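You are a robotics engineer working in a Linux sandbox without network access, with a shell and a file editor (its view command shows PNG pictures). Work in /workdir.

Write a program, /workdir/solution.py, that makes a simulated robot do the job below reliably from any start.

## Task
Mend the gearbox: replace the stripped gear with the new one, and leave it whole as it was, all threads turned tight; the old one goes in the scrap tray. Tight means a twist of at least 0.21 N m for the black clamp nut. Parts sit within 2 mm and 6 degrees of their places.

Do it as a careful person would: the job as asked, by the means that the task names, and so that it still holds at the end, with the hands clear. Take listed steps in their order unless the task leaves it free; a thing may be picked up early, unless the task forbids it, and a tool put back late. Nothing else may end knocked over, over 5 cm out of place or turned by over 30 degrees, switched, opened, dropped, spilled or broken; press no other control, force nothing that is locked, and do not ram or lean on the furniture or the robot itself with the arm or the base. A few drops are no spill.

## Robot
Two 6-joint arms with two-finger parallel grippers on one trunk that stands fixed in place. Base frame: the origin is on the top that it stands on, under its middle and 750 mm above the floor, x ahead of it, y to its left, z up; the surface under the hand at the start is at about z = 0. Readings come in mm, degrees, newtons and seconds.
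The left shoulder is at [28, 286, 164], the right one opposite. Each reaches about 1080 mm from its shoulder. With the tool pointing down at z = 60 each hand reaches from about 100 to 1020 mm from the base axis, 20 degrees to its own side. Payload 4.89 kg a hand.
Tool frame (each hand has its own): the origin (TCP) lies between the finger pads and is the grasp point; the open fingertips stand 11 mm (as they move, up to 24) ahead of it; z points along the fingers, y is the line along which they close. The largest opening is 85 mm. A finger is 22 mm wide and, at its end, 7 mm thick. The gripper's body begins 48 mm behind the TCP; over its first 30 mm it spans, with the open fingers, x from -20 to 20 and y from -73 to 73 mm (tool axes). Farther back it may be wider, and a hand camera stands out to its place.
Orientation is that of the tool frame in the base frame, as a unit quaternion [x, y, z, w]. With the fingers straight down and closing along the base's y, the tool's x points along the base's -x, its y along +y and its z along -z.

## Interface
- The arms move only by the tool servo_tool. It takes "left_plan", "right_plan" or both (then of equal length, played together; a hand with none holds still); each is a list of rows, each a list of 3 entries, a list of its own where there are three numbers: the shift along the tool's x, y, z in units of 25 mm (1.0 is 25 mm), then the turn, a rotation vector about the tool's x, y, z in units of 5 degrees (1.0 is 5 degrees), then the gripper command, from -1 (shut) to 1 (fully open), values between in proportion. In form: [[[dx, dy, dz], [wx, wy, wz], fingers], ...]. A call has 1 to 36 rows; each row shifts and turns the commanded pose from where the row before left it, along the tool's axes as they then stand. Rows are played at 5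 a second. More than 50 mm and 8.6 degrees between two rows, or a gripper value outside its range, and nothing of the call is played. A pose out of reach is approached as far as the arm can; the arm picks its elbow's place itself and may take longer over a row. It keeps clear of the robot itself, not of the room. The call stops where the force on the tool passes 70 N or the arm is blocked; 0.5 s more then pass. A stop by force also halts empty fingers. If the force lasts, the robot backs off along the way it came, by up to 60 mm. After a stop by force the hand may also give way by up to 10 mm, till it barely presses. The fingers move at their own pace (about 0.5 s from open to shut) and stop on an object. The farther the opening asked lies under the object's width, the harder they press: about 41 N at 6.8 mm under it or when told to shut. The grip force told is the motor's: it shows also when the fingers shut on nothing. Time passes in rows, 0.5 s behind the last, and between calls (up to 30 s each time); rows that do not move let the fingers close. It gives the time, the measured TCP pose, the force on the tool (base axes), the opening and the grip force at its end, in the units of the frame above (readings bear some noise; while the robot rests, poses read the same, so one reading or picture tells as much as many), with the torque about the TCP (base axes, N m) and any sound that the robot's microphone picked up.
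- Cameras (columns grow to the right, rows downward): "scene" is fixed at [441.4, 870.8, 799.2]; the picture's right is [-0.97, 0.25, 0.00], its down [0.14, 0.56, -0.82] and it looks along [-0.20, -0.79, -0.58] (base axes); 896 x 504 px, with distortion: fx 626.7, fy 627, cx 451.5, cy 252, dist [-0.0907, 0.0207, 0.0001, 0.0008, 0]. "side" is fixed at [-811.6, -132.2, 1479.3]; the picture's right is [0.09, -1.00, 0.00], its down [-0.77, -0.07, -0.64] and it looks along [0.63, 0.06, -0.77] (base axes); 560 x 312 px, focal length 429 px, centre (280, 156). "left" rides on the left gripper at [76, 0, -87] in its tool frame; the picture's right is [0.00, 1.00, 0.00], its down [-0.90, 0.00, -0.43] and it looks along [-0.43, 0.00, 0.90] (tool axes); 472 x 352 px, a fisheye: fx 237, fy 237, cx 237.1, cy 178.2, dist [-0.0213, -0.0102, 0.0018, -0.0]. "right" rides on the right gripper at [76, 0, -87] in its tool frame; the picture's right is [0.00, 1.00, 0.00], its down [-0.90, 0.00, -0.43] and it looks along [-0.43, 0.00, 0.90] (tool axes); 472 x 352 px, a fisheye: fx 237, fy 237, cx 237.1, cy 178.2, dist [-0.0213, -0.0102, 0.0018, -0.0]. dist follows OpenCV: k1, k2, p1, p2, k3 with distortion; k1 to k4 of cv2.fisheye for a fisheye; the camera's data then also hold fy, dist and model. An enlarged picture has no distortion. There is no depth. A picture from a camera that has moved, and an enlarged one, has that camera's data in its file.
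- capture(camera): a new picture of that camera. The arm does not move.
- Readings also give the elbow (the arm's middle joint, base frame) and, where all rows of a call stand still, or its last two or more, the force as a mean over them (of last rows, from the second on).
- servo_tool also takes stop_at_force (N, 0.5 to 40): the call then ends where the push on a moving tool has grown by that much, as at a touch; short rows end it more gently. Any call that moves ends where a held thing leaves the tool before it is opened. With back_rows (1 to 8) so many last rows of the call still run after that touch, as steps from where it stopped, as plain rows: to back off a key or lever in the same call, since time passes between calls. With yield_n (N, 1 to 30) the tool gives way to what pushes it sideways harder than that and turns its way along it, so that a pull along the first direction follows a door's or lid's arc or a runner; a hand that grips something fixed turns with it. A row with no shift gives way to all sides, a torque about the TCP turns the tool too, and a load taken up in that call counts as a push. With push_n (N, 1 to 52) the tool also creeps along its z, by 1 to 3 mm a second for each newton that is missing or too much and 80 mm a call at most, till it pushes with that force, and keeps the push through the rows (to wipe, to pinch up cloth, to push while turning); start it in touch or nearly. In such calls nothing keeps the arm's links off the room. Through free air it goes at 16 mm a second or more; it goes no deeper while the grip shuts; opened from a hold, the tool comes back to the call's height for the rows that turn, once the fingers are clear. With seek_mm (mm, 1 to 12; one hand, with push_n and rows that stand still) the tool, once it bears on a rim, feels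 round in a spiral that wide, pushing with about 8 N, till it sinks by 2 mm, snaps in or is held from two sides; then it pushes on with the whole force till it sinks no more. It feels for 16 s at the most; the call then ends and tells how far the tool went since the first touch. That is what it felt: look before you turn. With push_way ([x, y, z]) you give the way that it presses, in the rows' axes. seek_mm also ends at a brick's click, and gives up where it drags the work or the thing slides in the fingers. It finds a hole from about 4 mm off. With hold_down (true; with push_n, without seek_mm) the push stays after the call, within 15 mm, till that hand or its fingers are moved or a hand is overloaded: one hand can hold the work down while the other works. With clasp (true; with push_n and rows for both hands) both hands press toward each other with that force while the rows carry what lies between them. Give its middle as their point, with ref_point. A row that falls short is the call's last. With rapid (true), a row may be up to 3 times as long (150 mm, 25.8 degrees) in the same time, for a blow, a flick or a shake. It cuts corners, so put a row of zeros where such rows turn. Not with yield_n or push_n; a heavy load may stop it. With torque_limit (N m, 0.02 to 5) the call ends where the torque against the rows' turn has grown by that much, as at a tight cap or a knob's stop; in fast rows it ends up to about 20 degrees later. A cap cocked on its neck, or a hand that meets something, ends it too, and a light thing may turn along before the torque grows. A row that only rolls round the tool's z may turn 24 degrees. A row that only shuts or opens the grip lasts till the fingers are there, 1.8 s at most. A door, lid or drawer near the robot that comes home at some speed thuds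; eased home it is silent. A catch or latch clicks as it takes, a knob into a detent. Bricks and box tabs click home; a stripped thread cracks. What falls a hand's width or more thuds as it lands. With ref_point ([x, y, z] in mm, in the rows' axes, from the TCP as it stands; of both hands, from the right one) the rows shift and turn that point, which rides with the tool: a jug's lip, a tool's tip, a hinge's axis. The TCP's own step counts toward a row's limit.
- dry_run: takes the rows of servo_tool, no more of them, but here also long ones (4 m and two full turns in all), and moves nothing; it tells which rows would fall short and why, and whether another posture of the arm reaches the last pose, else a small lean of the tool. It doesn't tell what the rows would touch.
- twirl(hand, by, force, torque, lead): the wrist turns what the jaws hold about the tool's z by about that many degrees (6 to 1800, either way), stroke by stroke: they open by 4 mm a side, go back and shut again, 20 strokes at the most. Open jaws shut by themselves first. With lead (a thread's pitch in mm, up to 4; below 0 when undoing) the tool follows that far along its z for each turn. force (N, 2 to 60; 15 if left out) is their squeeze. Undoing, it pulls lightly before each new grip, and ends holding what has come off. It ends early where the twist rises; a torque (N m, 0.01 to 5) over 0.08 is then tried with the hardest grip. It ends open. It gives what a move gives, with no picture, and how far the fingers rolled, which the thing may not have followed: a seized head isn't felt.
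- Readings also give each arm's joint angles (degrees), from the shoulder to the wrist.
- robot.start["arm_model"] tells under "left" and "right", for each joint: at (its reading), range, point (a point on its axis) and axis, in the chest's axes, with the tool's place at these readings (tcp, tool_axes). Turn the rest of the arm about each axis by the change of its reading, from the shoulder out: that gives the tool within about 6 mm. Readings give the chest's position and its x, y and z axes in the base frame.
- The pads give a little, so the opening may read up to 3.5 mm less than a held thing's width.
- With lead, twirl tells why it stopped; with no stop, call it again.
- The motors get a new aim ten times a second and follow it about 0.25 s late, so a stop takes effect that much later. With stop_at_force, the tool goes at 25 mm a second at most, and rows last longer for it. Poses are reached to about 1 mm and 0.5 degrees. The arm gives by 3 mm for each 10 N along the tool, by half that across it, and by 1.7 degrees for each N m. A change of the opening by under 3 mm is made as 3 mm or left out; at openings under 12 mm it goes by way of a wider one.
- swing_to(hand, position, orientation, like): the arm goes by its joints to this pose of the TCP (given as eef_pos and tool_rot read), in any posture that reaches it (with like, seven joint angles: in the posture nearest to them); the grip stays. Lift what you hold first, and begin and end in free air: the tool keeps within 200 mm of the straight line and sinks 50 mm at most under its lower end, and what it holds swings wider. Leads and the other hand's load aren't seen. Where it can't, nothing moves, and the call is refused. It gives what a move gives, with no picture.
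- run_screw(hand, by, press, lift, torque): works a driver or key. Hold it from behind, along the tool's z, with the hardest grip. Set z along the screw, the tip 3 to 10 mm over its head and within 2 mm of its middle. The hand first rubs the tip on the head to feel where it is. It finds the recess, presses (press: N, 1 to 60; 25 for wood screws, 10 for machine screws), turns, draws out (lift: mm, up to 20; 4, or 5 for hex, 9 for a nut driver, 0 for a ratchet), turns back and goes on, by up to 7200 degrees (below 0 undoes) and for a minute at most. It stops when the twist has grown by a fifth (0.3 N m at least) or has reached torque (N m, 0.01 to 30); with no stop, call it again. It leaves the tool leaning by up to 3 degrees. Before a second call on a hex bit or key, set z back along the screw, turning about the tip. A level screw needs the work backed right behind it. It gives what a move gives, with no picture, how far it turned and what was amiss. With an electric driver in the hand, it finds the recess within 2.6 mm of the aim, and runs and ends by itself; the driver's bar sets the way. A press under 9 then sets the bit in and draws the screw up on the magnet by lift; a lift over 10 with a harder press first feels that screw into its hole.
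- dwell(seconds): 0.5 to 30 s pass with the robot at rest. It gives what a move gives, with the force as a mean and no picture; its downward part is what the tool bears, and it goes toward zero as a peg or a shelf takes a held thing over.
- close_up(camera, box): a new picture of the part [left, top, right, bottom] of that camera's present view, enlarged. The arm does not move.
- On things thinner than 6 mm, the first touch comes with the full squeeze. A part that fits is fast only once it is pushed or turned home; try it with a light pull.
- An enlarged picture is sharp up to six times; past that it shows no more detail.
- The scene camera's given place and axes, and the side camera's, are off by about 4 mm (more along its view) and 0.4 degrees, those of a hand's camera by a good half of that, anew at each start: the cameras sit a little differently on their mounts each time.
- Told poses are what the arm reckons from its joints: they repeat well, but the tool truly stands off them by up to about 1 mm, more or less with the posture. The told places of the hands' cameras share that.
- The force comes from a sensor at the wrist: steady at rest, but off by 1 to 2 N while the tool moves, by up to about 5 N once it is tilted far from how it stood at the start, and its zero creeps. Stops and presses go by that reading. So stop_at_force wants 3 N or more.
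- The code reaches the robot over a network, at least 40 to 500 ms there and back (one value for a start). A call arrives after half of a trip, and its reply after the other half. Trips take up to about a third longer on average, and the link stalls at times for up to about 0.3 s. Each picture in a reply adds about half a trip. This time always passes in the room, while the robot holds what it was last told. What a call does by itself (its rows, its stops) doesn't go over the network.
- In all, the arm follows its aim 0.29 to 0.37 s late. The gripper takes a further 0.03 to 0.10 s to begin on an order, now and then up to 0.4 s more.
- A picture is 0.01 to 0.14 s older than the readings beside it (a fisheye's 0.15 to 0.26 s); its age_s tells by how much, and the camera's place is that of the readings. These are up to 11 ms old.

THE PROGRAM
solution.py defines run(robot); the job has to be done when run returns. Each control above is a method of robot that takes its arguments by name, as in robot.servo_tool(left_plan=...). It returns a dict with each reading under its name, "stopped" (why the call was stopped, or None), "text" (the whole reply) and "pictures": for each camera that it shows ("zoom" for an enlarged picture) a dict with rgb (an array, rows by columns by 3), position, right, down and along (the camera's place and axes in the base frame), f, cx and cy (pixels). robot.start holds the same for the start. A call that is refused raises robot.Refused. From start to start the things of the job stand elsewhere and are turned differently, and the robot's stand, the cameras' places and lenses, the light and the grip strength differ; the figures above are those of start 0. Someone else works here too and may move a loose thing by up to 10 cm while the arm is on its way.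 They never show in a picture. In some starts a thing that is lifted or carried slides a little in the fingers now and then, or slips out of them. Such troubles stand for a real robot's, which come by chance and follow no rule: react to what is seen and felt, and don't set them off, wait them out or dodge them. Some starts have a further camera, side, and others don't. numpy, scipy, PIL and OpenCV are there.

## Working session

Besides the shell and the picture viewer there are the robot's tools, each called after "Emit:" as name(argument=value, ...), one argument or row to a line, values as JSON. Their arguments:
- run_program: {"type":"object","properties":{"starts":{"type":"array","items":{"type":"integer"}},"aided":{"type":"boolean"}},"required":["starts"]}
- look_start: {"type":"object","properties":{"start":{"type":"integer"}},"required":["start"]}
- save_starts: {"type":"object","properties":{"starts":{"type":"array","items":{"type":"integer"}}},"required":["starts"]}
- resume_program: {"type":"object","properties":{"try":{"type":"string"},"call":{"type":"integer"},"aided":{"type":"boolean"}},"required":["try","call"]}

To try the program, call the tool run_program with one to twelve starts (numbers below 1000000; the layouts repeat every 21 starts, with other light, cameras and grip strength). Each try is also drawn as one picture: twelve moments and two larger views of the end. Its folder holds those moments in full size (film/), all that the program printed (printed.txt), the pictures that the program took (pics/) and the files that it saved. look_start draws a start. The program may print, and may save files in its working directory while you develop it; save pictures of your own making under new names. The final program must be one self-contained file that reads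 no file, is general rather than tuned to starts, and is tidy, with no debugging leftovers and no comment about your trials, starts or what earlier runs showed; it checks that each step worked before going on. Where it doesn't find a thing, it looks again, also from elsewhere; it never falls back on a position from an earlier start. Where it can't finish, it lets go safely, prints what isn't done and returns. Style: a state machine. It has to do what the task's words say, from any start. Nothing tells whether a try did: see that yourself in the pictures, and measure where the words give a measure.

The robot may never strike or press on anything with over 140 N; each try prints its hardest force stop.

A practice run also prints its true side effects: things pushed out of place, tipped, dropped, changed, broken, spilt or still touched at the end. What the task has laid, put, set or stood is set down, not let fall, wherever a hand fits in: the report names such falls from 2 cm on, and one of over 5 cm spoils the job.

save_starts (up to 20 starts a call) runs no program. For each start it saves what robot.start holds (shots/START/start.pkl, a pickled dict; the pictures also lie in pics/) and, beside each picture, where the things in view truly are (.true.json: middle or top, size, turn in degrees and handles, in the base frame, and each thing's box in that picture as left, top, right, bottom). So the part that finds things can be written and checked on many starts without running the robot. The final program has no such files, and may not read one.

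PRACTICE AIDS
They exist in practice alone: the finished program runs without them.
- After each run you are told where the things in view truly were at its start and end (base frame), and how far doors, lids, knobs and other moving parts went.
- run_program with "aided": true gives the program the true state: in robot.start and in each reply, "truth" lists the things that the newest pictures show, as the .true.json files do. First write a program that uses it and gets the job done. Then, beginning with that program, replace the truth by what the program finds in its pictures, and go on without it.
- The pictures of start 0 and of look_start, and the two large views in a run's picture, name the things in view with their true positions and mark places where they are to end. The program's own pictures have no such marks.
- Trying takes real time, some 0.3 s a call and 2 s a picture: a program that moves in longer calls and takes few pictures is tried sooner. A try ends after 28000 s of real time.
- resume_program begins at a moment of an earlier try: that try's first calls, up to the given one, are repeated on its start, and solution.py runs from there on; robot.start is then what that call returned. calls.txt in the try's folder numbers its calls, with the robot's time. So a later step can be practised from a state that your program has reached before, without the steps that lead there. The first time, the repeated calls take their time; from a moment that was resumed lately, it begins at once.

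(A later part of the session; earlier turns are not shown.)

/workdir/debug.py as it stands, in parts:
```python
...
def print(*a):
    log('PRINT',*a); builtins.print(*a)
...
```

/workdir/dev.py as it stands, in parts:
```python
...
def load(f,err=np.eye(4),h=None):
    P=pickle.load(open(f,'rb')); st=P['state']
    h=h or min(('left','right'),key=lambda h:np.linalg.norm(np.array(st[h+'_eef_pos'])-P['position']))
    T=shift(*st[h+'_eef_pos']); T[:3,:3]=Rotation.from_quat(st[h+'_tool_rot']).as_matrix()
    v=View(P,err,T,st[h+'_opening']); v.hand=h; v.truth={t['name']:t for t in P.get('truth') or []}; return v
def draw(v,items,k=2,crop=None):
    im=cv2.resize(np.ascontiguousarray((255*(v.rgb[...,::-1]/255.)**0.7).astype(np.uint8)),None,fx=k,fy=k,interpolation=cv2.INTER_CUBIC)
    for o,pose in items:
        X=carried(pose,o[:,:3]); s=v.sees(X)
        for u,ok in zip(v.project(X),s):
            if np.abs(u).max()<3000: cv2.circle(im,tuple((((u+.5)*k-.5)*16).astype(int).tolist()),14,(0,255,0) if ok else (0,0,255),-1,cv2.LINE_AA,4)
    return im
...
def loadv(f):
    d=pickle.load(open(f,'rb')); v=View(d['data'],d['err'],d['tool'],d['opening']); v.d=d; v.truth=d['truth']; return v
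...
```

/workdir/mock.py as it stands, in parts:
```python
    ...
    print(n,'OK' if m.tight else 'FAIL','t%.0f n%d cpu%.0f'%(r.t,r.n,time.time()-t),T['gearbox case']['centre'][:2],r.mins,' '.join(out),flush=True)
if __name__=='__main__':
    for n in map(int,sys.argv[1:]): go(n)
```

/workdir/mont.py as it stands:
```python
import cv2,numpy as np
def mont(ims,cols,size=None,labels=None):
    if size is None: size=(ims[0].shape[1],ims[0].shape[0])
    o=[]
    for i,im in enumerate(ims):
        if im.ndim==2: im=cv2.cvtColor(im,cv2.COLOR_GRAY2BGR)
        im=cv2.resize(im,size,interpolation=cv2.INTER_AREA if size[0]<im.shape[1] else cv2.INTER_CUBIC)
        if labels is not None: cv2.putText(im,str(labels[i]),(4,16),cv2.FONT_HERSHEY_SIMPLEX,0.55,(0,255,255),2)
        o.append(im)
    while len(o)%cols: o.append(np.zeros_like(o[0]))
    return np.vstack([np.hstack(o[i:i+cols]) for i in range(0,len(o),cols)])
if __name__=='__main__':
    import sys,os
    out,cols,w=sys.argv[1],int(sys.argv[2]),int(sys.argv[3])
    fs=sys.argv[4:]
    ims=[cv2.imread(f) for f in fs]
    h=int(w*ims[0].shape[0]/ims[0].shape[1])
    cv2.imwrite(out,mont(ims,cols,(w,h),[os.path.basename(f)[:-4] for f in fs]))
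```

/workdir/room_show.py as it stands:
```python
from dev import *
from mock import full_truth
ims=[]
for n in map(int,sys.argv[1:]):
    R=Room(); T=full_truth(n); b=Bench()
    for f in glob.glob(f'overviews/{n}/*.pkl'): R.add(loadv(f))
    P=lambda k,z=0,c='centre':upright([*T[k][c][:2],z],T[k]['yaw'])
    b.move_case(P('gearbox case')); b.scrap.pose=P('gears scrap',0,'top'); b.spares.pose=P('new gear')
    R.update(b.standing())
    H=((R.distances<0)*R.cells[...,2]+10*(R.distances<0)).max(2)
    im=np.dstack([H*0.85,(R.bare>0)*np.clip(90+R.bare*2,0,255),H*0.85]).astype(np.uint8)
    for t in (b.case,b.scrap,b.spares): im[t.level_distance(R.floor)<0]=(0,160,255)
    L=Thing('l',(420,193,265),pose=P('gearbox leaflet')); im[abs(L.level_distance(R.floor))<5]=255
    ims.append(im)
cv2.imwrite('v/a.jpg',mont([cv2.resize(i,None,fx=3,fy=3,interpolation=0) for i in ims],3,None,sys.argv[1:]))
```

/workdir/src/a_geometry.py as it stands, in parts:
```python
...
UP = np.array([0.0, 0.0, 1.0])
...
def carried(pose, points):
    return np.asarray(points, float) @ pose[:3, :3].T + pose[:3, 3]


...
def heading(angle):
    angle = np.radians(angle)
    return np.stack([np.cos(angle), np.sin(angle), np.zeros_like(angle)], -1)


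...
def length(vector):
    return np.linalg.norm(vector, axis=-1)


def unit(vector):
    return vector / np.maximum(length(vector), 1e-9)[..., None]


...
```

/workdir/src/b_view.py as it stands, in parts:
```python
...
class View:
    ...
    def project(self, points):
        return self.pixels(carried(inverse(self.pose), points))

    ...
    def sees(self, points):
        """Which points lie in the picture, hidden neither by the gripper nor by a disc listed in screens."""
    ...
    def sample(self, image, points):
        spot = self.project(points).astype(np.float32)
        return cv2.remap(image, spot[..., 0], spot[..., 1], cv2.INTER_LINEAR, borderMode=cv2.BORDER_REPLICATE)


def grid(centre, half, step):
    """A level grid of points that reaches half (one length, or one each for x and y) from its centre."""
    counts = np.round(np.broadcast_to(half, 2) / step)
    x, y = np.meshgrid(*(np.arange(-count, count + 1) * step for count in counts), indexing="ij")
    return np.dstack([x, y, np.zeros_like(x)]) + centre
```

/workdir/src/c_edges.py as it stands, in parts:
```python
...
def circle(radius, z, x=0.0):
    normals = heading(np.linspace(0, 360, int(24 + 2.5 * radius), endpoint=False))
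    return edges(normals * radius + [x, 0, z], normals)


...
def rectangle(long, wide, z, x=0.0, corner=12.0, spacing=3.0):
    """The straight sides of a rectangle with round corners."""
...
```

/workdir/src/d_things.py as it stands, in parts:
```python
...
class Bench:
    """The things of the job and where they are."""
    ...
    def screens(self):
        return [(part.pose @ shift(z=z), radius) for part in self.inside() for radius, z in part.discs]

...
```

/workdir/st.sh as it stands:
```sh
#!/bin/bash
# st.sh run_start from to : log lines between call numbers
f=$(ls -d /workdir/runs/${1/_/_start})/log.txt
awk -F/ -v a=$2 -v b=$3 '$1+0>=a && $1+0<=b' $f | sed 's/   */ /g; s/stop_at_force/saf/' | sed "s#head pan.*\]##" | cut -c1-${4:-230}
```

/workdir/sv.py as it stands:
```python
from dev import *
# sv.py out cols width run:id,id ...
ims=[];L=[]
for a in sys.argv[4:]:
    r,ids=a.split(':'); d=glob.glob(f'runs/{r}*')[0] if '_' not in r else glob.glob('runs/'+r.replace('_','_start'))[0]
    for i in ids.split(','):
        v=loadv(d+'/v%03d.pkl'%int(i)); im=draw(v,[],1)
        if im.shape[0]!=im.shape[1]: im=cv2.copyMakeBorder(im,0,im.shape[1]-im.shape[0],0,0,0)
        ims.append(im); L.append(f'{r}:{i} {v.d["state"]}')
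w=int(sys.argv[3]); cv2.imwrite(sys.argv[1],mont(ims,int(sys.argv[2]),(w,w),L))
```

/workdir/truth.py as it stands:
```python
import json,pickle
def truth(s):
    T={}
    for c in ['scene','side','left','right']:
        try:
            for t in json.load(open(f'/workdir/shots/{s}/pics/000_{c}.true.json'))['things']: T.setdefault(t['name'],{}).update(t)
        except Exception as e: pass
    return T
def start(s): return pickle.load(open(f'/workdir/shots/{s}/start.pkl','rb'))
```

```bash
cd /workdir && ./st.sh 015_10 362 377 170; cat > sv2.py <<'EOF'
from dev import *
# sv2.py out cols width run:id,id ... with model overlay
def bench_of(v):
    b=Bench()
    for t in [b.case,b.scrap,b.spares]+b.parts:
        t.pose,pl=v.d['things'][t.name]
        if pl: t.place=pl
    return b
def getv(r,i): return loadv(glob.glob('runs/'+r.replace('_','_start'))[0]+'/v%03d.pkl'%int(i))
if __name__=='__main__':
  ims=[];L=[]
  for a in sys.argv[4:]:
    r,ids=a.split(':')
    for i in ids.split(','):
        v=getv(r,i); b=bench_of(v); v.screens=b.screens()
        it=[(t.outline,t.pose) for t in [b.case]+b.parts if t.pose is not None and getattr(t,'place','')!='hand']
        im=draw(v,it if not os.environ.get('NO') else [],2)
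        if im.shape[0]!=im.shape[1]: im=cv2.copyMakeBorder(im,0,im.shape[1]-im.shape[0],0,0,0)
        ims.append(im); L.append(f'{r}:{i} {v.d["state"]}')
  w=int(sys.argv[3]); cv2.imwrite(sys.argv[1],mont(ims,int(sys.argv[2]),(w,w),L))
EOF
grep 'loc v' runs/015_start10/log.txt | tail -4
```

```text
362/529 l 6 (233.1 -20.0 152.0) q64 F (0.0 0.5 -0.4) T0.01 op 26.8 35.6
362/529 STATE aim new gear case left cpu68
364/531 r 7 (314.0 -183.1 649.1) q0 F (0.2 0.6 0.1) T-0.01 op 84.8 0.1
366/533 l 8 (244.6 -320.2 152.6) q29 F (-1.1 0.6 1.0) T0.01 op 26.8 35.6
367/533 loc v36 n281 share 0.47 (206.8 -295.9 0.0) y-53.5 t0.0 d (-0.0 1.4 0.0) -1.3
367/533 loc v36 n96 share 0.39 (173.6 -250.7 54.2) y-54.2 t0.0 d (0.2 0.2 0.0) 0.8
367/533 sight_case True (206.8 -295.9 0.0) y-53.5 t0.0 err (0.8 0.1 0.0) y1 truetilt 0
368/533 loc v37 n354 share 0.87 (244.4 -319.5 119.1) y38.4 t0.2 d (-0.1 0.7 0.9) 0.1
368/533 sight_load True hold (0.4 0.5 33.5) (244.4 -319.5 119.1) y38.4 t0.2 err (0.5 0.5 0.2) y0 truetilt 0
369/536 l 4 (196.9 -284.0 152.7) q30 F (-1.1 -0.6 0.4) T0.02 op 26.8 35.7
369/536 STATE seat new gear case left cpu68
370/537 l 4 (197.1 -284.0 126.6) q30 F (-0.5 0.2 0.9) T0.04 op 26.8 35.9
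371/538 l 3 (197.4 -283.6 125.5) q30 F (-1.1 -0.1 -0.1) T0.02 op 26.8 35.6
371/538 settle (0.10 0.11 -0.02) (0.28 0.00 0.21)
372/543 l 22 {'saf': 5} (197.3 -283.4 90.6) q30 F (-0.5 0.9 -0.2) T0.02 op 26.8 35.9 stopped in row 21 (left hand): touch
372/543 sink height 2.8
373/545 l 4 {'push_n': 4} (197.4 -283.8 88.5) q34 F (-0.6 5.1 2.5) T0.00 op 26.8 35.6
373/545 STATE release new gear case left cpu69
374/546 l 1 (197.4 -283.7 88.4) q34 F (-0.6 0.1 -0.3) T0.04 op 38.3 0.1
375/548 l 4 (197.0 -284.2 151.1) q34 F (-0.5 -0.3 -0.3) T0.00 op 38.3 0.0
376/549 l 1 (197.0 -284.3 150.9) q34 F (-0.5 0.1 -0.1) T0.00 op 85.1 0.2
377/549 loc v38 n635 share 0.39 (207.4 -295.1 0.0) y-50.2 t0.0 d (0.6 0.8 0.0) 3.3
377/549 loc v38 n96 share 0.48 (172.7 -251.0 54.2) y-59.6 t0.0 d (1.2 1.2 0.0) -7.8
377/549 loc v38 n354 share 0.50 (197.2 -282.9 54.3) y40.7 t0.0 d (0.1 -0.1 0.0) 0.2
377/549 sight_case False (206.8 -295.9 0.0) y-53.5 t0.0 err (0.8 0.1 0.0) y1 truetilt 0
377/549 sight new gear False (197.3 -283.1 54.3) y37.4 t0.0 err (0.3 0.9 0.4) y-4 truetilt 0
377/549 PRINT release: the new gear does not stand where it was put
377/549 STATE recover new gear case left cpu69
377/549 STATE approach output gear case left cpu69
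411/586       loc v47 n354 share 0.51 (197.2 -283.0 54.3) y40.9 t0.0 d (0.1 -0.0 0.0) -0.1
414/588       loc v48 n635 share 0.35 (207.7 -295.2 0.0) y-49.6 t0.0 d (0.9 0.7 0.0) 3.9
414/588       loc v48 n96 share 0.68 (172.8 -251.0 54.2) y-60.2 t0.0 d (1.4 1.5 0.0) -0.3
414/588       loc v48 n354 share 0.50 (197.2 -283.0 54.3) y40.9 t0.0 d (-0.1 -0.0 0.0) -0.2
```

```bash
cd /workdir && python3 sv2.py v/a.jpg 2 700 015_10:36,38 015_6:47 015_8:38
```

```text
(no output)
```

View /workdir/v/a.jpg

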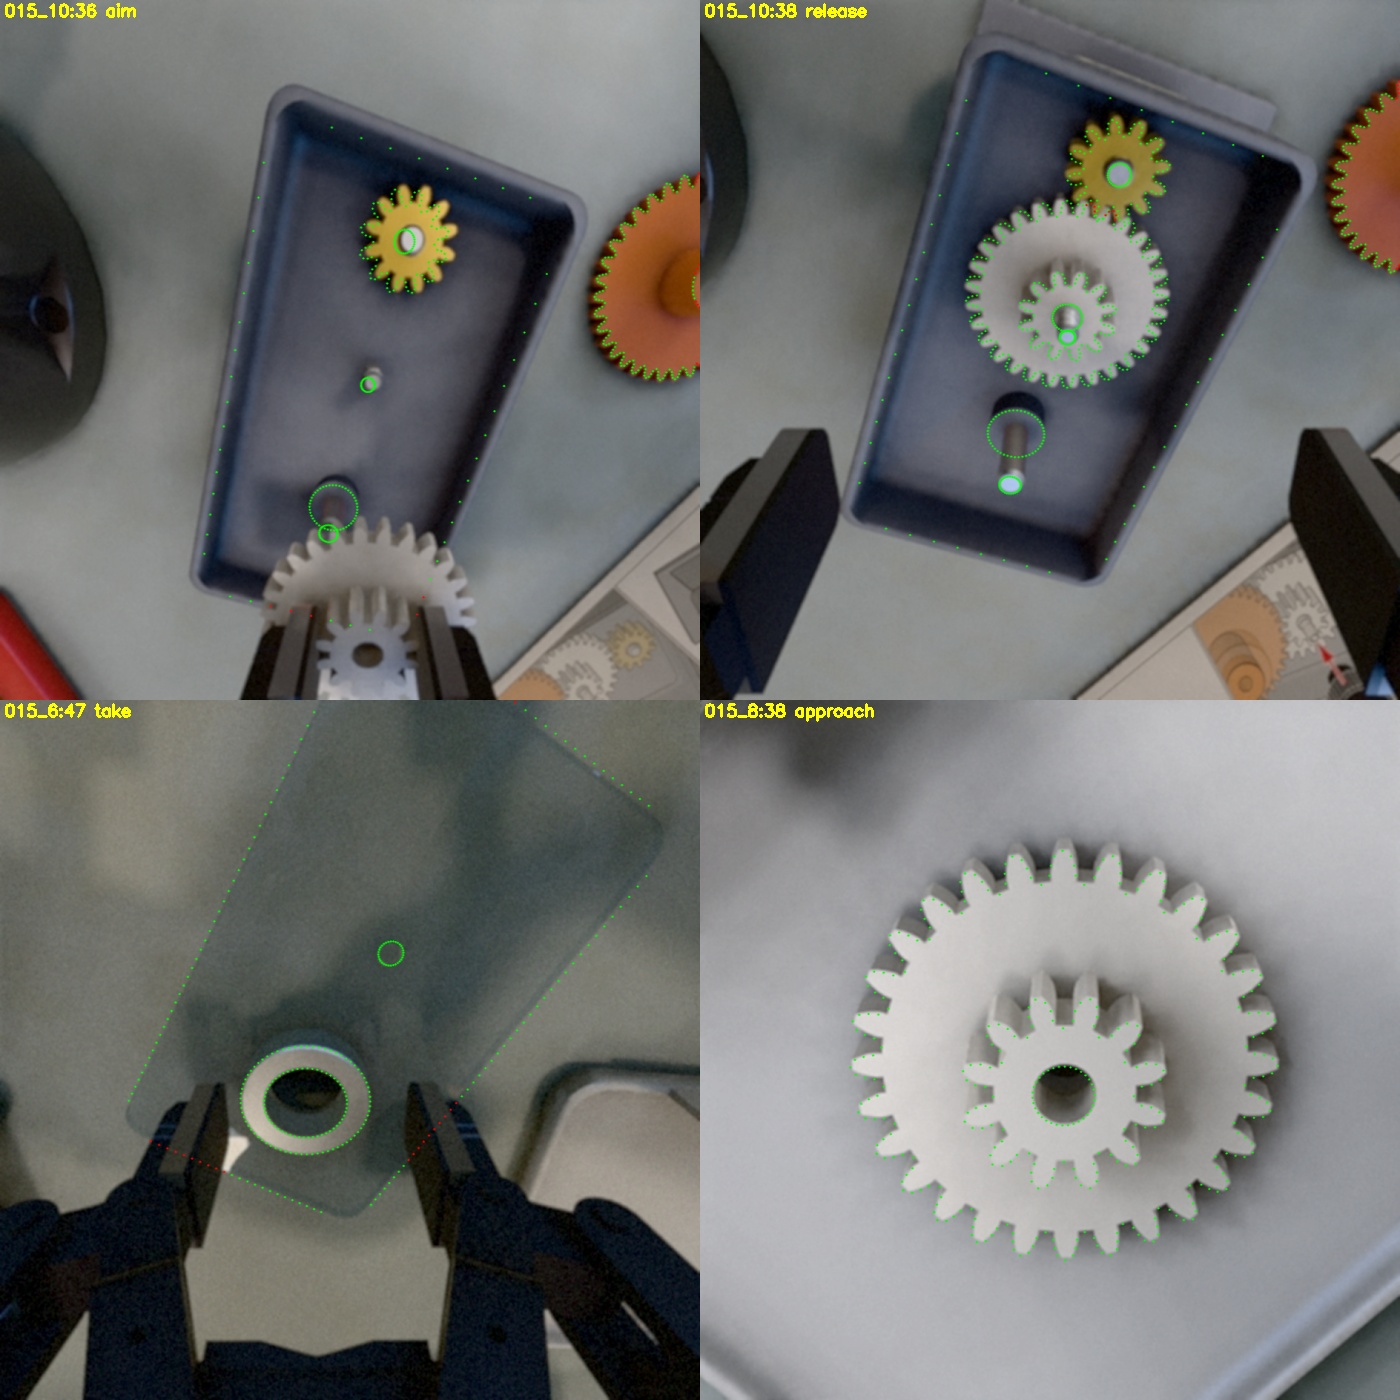

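```bash
cd /workdir && cat > idx.py <<'EOF'
from dev import *
from sv2 import bench_of,getv
def index(pats):
    out=[]
    for d in sorted(sum([glob.glob(f'runs/{p}*') for p in pats],[])):
        c=d+'/index.pkl'
        if not os.path.exists(c):
            L=[]
            for f in sorted(glob.glob(d+'/v*.pkl')):
                x=pickle.load(open(f,'rb')); x['f']=f; x['shape']=x['data']['rgb'].shape; x['focal']=x['data']['f']; del x['data']; L.append(x)
            for a,b in zip(L,L[1:]+[L[-1]] if L else []): a['after']=b['things']; a['hold_after']=b['hold']
            pickle.dump(L,open(c,'wb'))
        out+=pickle.load(open(c,'rb'))
    return out
EOF
cat > t11.py <<'EOF'
from idx import *
I=index(['012','015']); print(len(I),I[20]['shape'])
S=[x for x,y in zip(I,I[1:]) if x['state'] in('approach','release') and x['part'] in('output gear','stripped gear','new gear') and x['things'][x['part']][1]=='case' and np.allclose(x['tool'],y['tool']) and y['focal']>x['focal']]
print(len(S)); ims=[]
for z in (72,76):
    tot=0;cnt=0
    for x in S:
        v=loadv(x['f']); P=carried(x['after']['gearbox'][0],grid([0,0,z],(95,60),.25))
        t=v.sample(v.tone,P); g=np.sqrt((cv2.Sobel(t,-1,1,0)**2+cv2.Sobel(t,-1,0,1)**2).sum(2))/8; s=v.sees(P)
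        tot=tot+s*g/(g+.03); cnt=cnt+s
    A=tot/np.maximum(cnt,5); ims.append(cv2.cvtColor((A*330).clip(0,255).astype(np.uint8),8))
    from scipy.signal import find_peaks
    for nm,p,h in (('x',A[:,140:340].mean(1),95),('y',A[160:600].mean(0),60)):
        k=find_peaks(p,prominence=.02)[0]; print(z,nm,[(i/4-h,round(float(p[i]),2)) for i in k.tolist() if abs(i/4-h)>h-24])
cv2.imwrite('v/a.jpg',np.hstack(ims))
EOF
python3 t11.py
```

```text
799 (472, 472, 3)
52
72 x [(-75.75, 0.67), (77.25, 0.69), (79.75, 0.51)]
72 y [(-57.0, 0.32), (-46.75, 0.57), (-45.0, 0.7), (-41.75, 0.65), (-36.5, 0.48), (44.75, 0.74)]
76 x [(-77.25, 0.65), (-74.0, 0.83), (73.75, 0.81), (76.75, 0.67), (92.75, 0.23)]
76 y [(-57.25, 0.32), (-45.5, 0.7), (-42.25, 0.81), (-38.75, 0.5), (-36.25, 0.5), (42.25, 0.84), (45.5, 0.65), (52.25, 0.29)]
```

View /workdir/v/a.jpg

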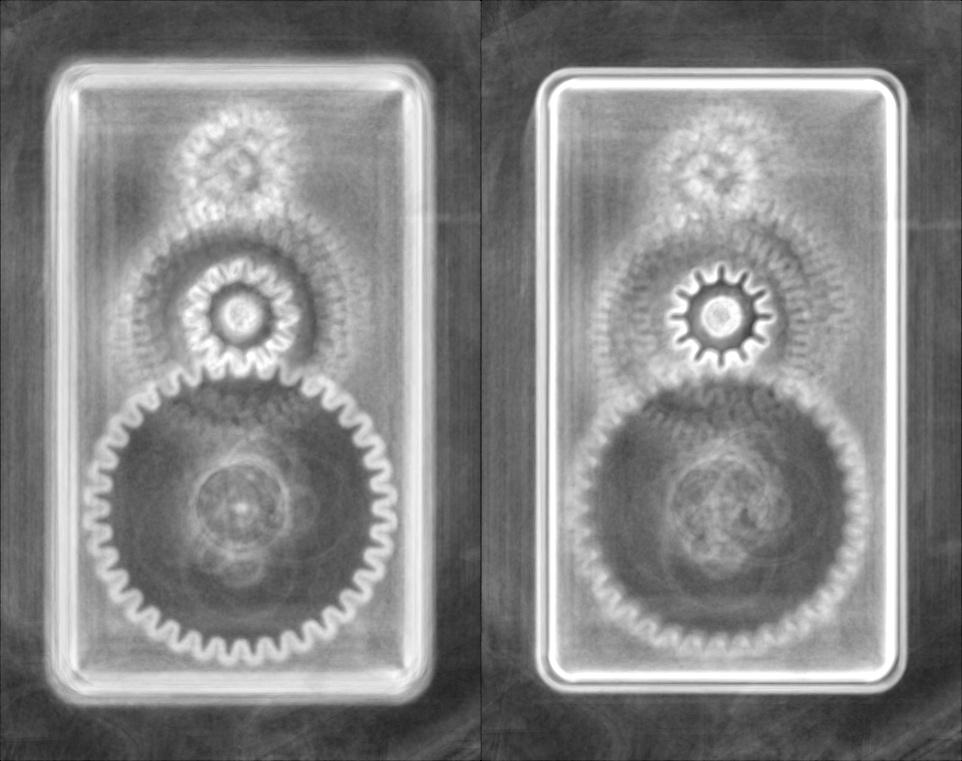

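```bash
cd /workdir && cat > t12.py <<'EOF'
from idx import *
from truth import truth
import collections
D=collections.defaultdict(lambda:collections.defaultdict(list))
for s in range(40):
    for n,t in truth(s).items():
        if any(k in n for k in('gear','nut','tray','pinion')) and 'size' in t: D[n][tuple(t['size'])].append(s)
for n in D: print(n,{k:(v if len(v)<12 else len(v)) for k,v in D[n].items()})
v=getv('015_10',38); b=bench_of(v); print({k:x for k,x in v.data.items() if k!='rgb'})
ims=[]
for r,i in (('015_10',36),('015_10',38),('015_10',27),('015_13',38)):
    v=getv(r,i); b=bench_of(v); P=carried(b.case.pose,grid([0,0,76],(100,60),.33)); im=v.sample(v.rgb,P)[...,::-1].copy(); im=(255*(im/255.)**.6).astype(np.uint8)
    for p in b.case.outline: cv2.circle(im,(int((p[1]+60)/.33),int((p[0]+100)/.33)),1,(0,255,0))
    ims.append(im)
cv2.imwrite('v/a.jpg',np.hstack(ims))
EOF
python3 t12.py; grep calib runs/015_start10/log.txt
```

```text
gearbox case {(170.0, 104.0, 90.0): 40}
brass pinion {(27.0, 27.0, 10.0): 37}
new gear {(59.0, 59.0, 20.0): 40}
orange output gear {(75.0, 75.0, 33.0): 40}
clear gearbox cover {(156.0, 92.0, 16.0): 40}
black clamp nut {(30.0, 30.0, 26.0): 40}
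stripped gear {(59.0, 59.0, 20.0): 40}
gears scrap {(144.0, 124.0): 40}
gearbox leaflet {(420.0, 193.0, 265.0): 38}
spares tray {(150.0, 130.0, 41.0): 18}
scrap tray {(150.0, 130.0, 51.0): 14}
leads tray {(420.0, 230.0, 41.0): [28]}
{'position': array([ 134.4, -241.6,  237.2]), 'right': array([ 0.56,  0.83, -0.  ]), 'down': array([ 0.75, -0.5 ,  0.43]), 'along': array([ 0.36, -0.24, -0.9 ]), 'f': 438.6, 'cx': 243.9, 'cy': 220.6, 'age_s': 0.185}
45/80   calibrate left True (-0.39 0.48 -0.20) (-0.10 -0.09 -0.03) err (-0.1 0.9 0.0) y1 truetilt 0
332/479   calibrate right True (0.34 1.46 0.18) (-0.18 -0.28 -0.30) err (0.9 -1.1 0.0) y2 truetilt 0
```

View /workdir/v/a.jpg

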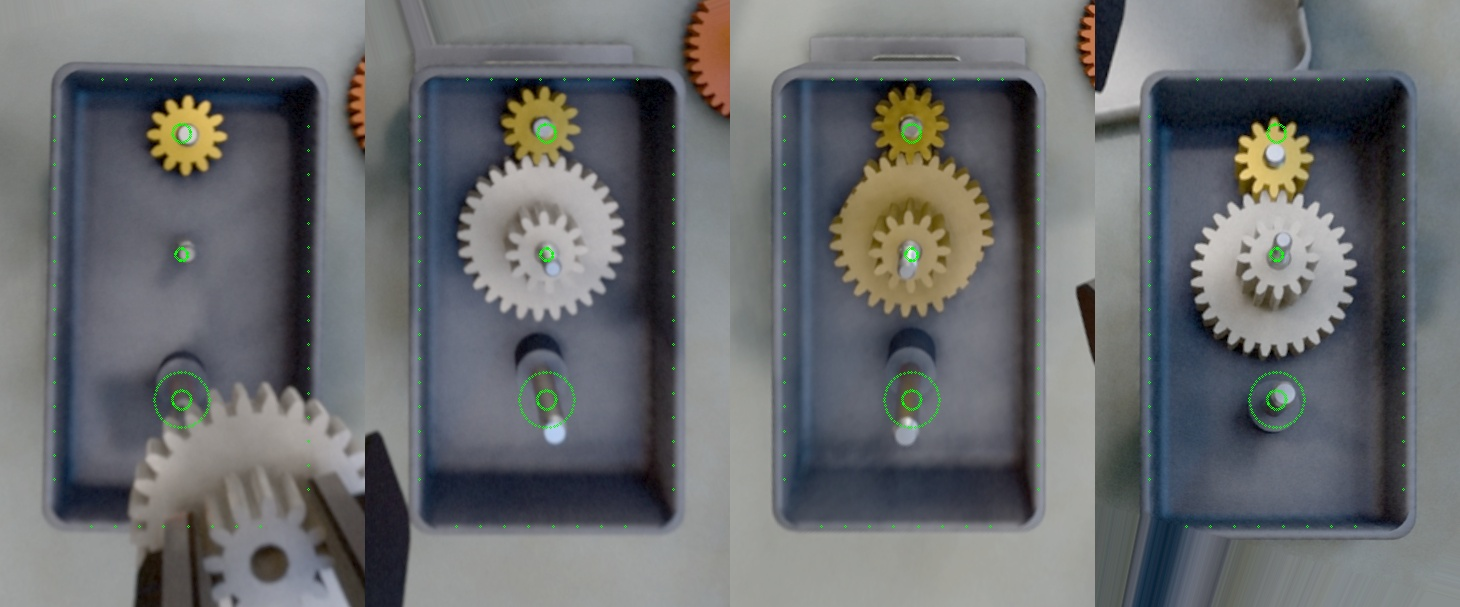

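```bash
cd /workdir && cat > t13.py <<'EOF'
from idx import *
I=index(['012','015'])
def prof(name,rs,zs,sel,shape):
    S=[x for x in I if sel(x)][:45]; tot=0;cnt=0
    for x in S:
        v=loadv(x['f']); T=x['after'][name][0]
        gx,gy=cv2.Sobel(v.tone,-1,1,0)/8,cv2.Sobel(v.tone,-1,0,1)/8
        base,n=shape
        P=carried(T,base[None,None]+rs[None,:,None,None]*n+zs[:,None,None,None]*UP); tan=np.cross(UP,n)@T[:3,:3].T
        Q=P.reshape(len(zs),-1,3); d=unit(v.project((P+.2*tan).reshape(Q.shape))-v.project(Q))
        g=length(v.sample(gx,Q)*d[...,1:]-v.sample(gy,Q)*d[...,:1]); s=v.sees(Q)
        tot=tot+(s*g/(g+.03)).reshape(P.shape[:3]).sum(2); cnt=cnt+s.reshape(P.shape[:3]).sum(2)
    A=tot/np.maximum(cnt,1); pk=np.argwhere((A==ndimage.maximum_filter(A,(9,7))))
    print(name,len(S),sorted([(round(float(A[i,j]),2),float(rs[j]),float(zs[i])) for i,j in pk])[::-1][:8])
    return cv2.resize(cv2.cvtColor(((A-A.min())/np.ptp(A)*255).astype(np.uint8)[::-1],8),(450,450),interpolation=0)
a=heading(np.arange(0,360,10.)); C=(a*0,a)
tb=lambda n:(lambda x:x['part']==n and x['things'][n][1]=='table' and x['state'] in('approach','take','release') and x['tool'][2,3]<160)
R=rectangle(156,92,0,-32,spacing=10)
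ims=[prof('clamp nut',np.arange(1,19,.25),np.arange(-4,31,.5),tb('clamp nut'),C),prof('cover',np.arange(8,24,.25),np.arange(-4,22,.5),tb('cover'),C),
 prof('cover',np.arange(-6,6,.25),np.arange(-6,12,.5),tb('cover'),(R[:,:3],R[:,3:6])),prof('output gear',np.arange(2,18,.25),np.arange(4,38,.5),tb('output gear'),C)]
for n in ('clamp nut','cover'):
    x=[x for x in I if tb(n)(x) and x['state']=='take'][1]; ims.append(draw(loadv(x['f']),[],1))
cv2.imwrite('v/a.jpg',mont(ims,3,(450,450),list('abcdef')))
EOF
python3 t13.py
```

```text
clamp nut 37 [(0.91, 3.25, 26.0), (0.82, 14.75, 25.0), (0.81, 13.75, 26.0), (0.61, 15.0, 16.0), (0.49, 1.25, 19.0), (0.47, 11.5, 2.5), (0.45, 10.75, -1.0), (0.43, 7.0, -3.5)]
cover 43 [(0.92, 12.25, 16.0), (0.89, 18.75, 15.5), (0.76, 10.5, 7.5), (0.61, 14.75, -4.0), (0.59, 18.0, 1.0), (0.56, 19.25, 6.0), (0.56, 8.5, 0.5), (0.54, 16.25, 4.0)]
cover 43 [(0.74, 0.0, 3.5), (0.21, -5.0, -5.0), (0.2, -6.0, 2.0)]
output gear 43 [(0.9, 4.0, 33.0), (0.72, 11.75, 32.5), (0.53, 12.0, 7.0), (0.44, 8.5, 20.5), (0.44, 7.25, 16.5), (0.41, 5.0, 9.0), (0.39, 15.25, 23.5), (0.39, 9.75, 24.5)]
```

View /workdir/v/a.jpg

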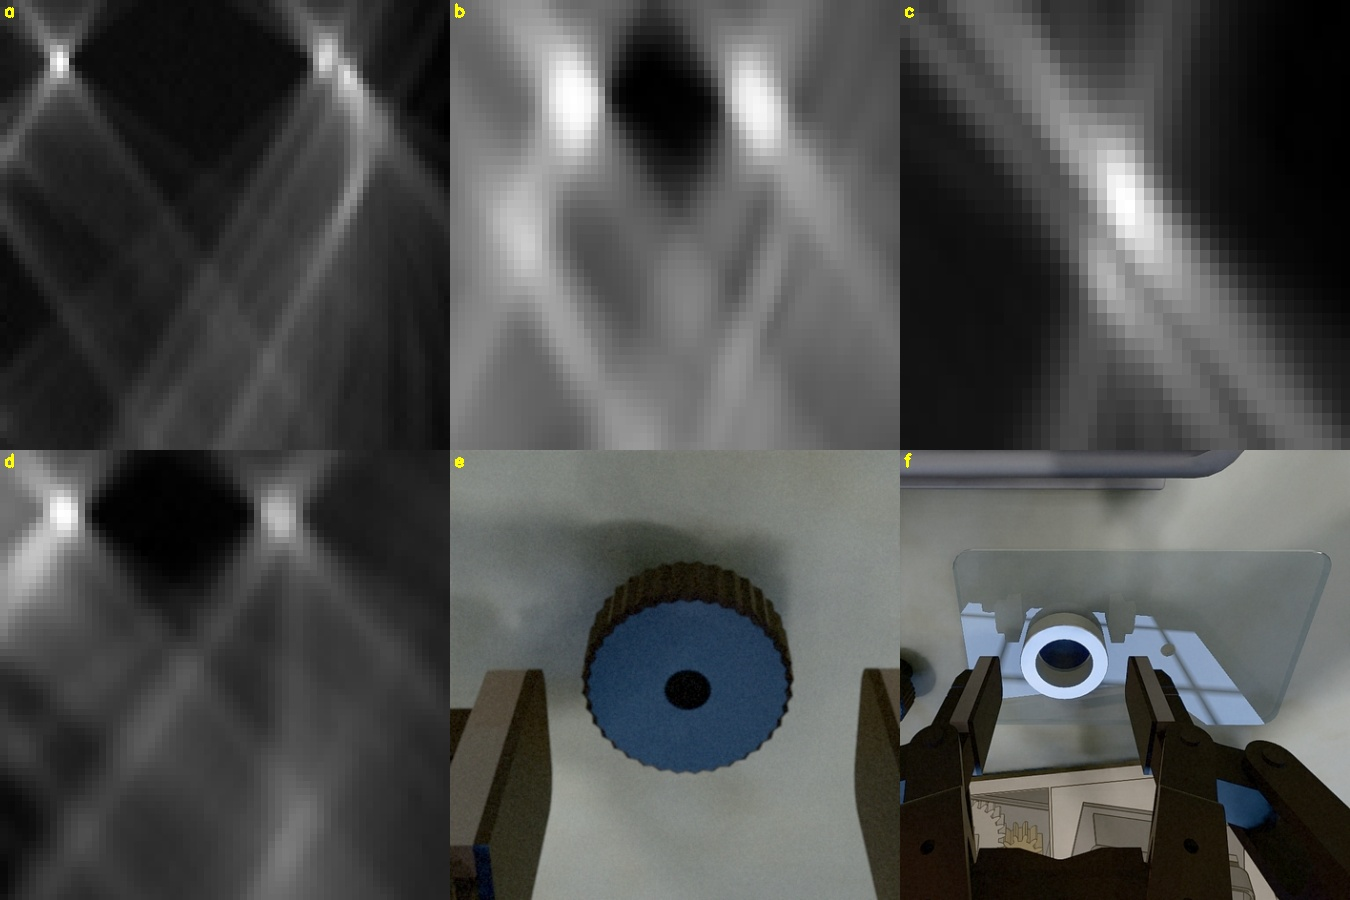

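```bash
cd /workdir && ./st.sh 015_12 0 22 150 | head -16; WHY=1 python3 mock.py 12 | head -24; python3 sv.py v/a.jpg 3 500 015_5:6,33,34,35 015_13:6 015_14:33
```

```text
0/0 STATE survey None None None cpu0
1/2 l 3 (350.5 501.8 419.8) q-42 F (0.1 0.8 -0.7) T0.01 op 85.1 0.1
2/3 r 4 (473.9 18.9 419.8) q34 F (0.0 -0.1 0.3) T-0.04 op 85.1 0.1
4/7 r 13 (470.2 -199.7 439.9) q88 F (0.5 0.3 1.5) T0.00 op 85.1 0.1
7/11 r 12 (299.7 -129.9 439.6) q21 F (0.7 0.4 -0.6) T0.01 op 85.1 0.0
10/14 r 6 (299.5 -350.0 439.5) q-10 F (0.5 0.3 -0.4) T0.02 op 85.1 0.1
13/18 l 13 (470.3 200.2 440.1) q88 F (-0.4 0.9 -1.7) T0.05 op 85.1 0.1
16/22 l 12 (300.2 130.3 439.3) q21 F (0.3 1.6 -0.5) T0.12 op 85.1 0.1
19/25 l 6 (299.9 350.3 439.7) q-10 F (0.0 1.3 0.2) T0.13 op 85.1 0.1
20/25 PRINT survey: the left arm has no free way
20/25 STATE recover None None None cpu14
20/25 Traceback (most recent call last):
 File "solution.py", line 1510, in run
 m=_T['m']=Mender(_Robot(robot)); m.run()
 ~~~~~^^
 File "solution.py", line 1105, in run
from (290.00 200.00 152.00) yaw 172.00 tilt 180.00 [-10.83] to (109.22 724.85 152.00) yaw -143.00 tilt 180.00 [69.55]
13 z152 firm -73 (105 30) slack -19 mast -58 other 161 short 135
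13 z152 firm -73 (105 30) slack -19 mast -58 other 161 short 135
16 z152 firm 30 (105 30) slack 96 mast 96 other 328 short 52
18 z152 firm 30 (105 30) slack 123 mast 143 other 370 short 114
14 z152 firm -4 (105 30) slack 37 mast 9 other 243 short 94
19 z200 firm -80 (105 30) slack -19 mast -47 other 179 short 135
22 z200 firm 30 (105 30) slack 96 mast 85 other 318 short 64
24 z200 firm 30 (105 30) slack 123 mast 132 other 354 short 114
20 z200 firm -5 (105 30) slack 37 mast 7 other 243 short 101
21 z260 firm -50 (105 30) slack -19 mast -38 other 193 short 129
24 z260 firm 30 (105 30) slack 96 mast 81 other 315 short 69
26 z260 firm 30 (105 30) slack 123 mast 126 other 347 short 72
22 z260 firm 0 (105 30) slack 37 mast 12 other 250 short 100
23 z330 firm -36 (105 30) slack -19 mast -24 other 212 short 115
26 z330 firm 30 (105 30) slack 96 mast 85 other 320 short 63
28 z330 firm 30 (105 30) slack 123 mast 126 other 349 short 44
24 z330 firm 13 (105 30) slack 37 mast 25 other 263 short 90
27 z420 firm -19 (105 30) slack -19 mast 8 other 241 short 89
30 z420 firm 30 (105 30) slack 96 mast 101 other 336 short 43
32 z420 firm 30 (105 30) slack 123 mast 136 other 364 short 29
28 z420 firm 30 (105 30) slack 37 mast 50 other 289 short 67
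20 z303 firm -73 (105 30) slack -15 mast -50 other 183 short 134
17 z196 firm -107 (105 30) slack -80 mast -68 other 125 short 164
```

View /workdir/v/a.jpg

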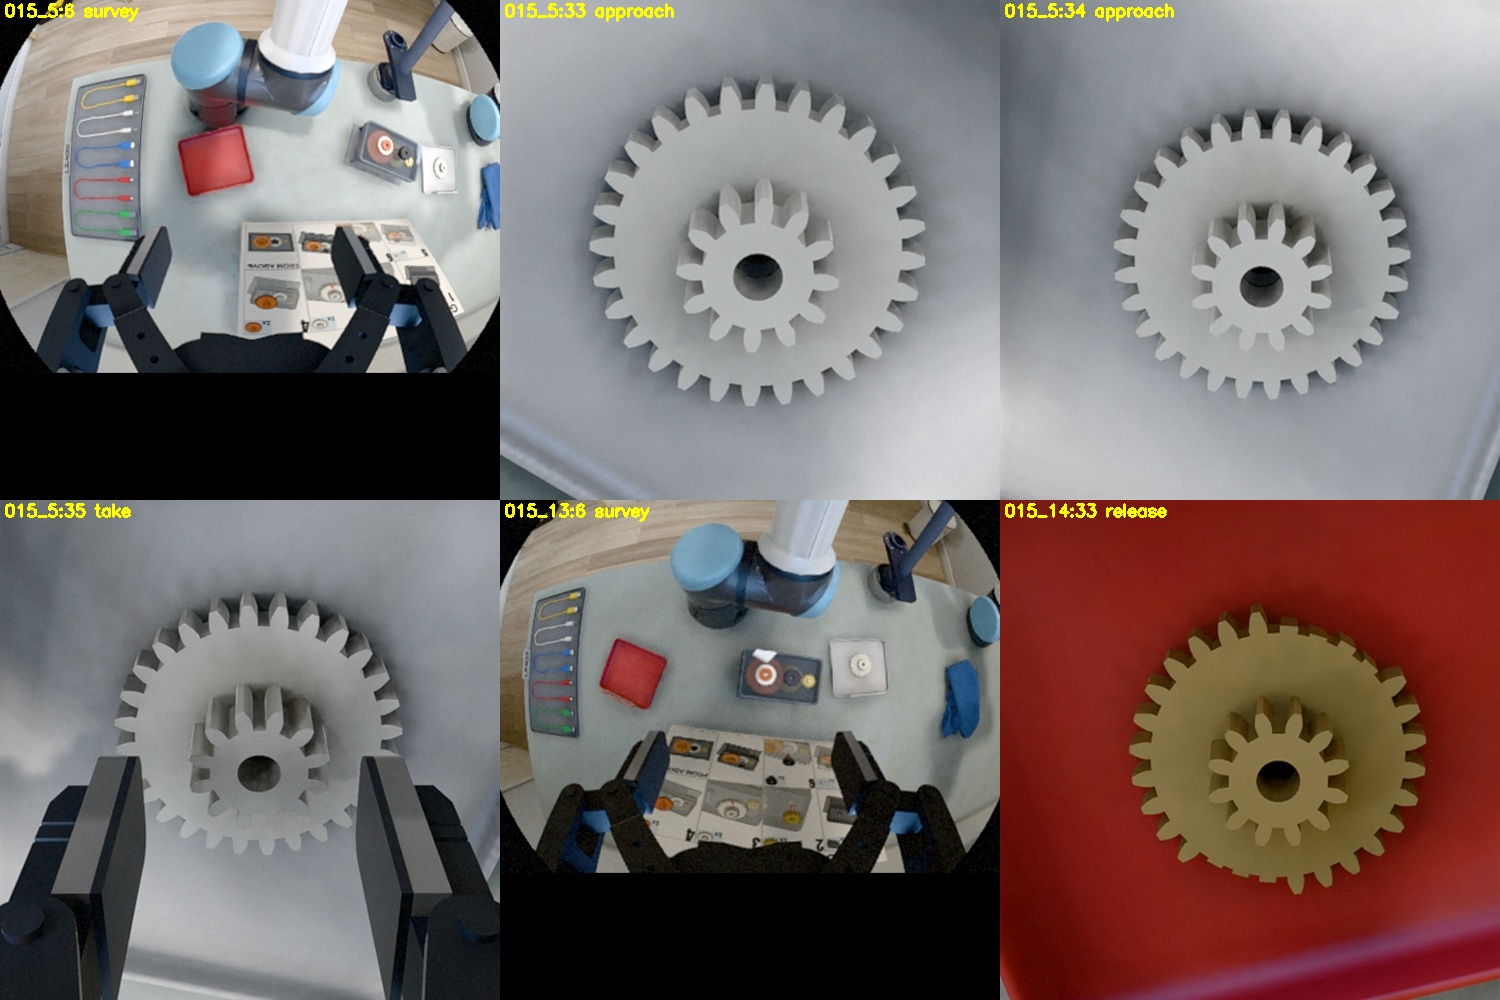

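```bash
cd /workdir && cp runs/015_start12/v00[1-6].pkl overviews/12/ && python3 room_show.py 12 17 0 6 8 4 && cp v/a.jpg v/b.jpg && python3 sv.py v/a.jpg 3 472 015_12:1,2,3,4,5,6 && python3 -c "
import cv2,numpy as np
a=cv2.imread('v/a.jpg'); a=np.vstack([a[:352],a[472:824]]); b=cv2.imread('v/b.jpg'); b=cv2.resize(b,(a.shape[1],b.shape[0]*a.shape[1]//b.shape[1]),interpolation=cv2.INTER_AREA); cv2.imwrite('v/a.jpg',np.vstack([a,b]))"
```

```text
(no output)
```

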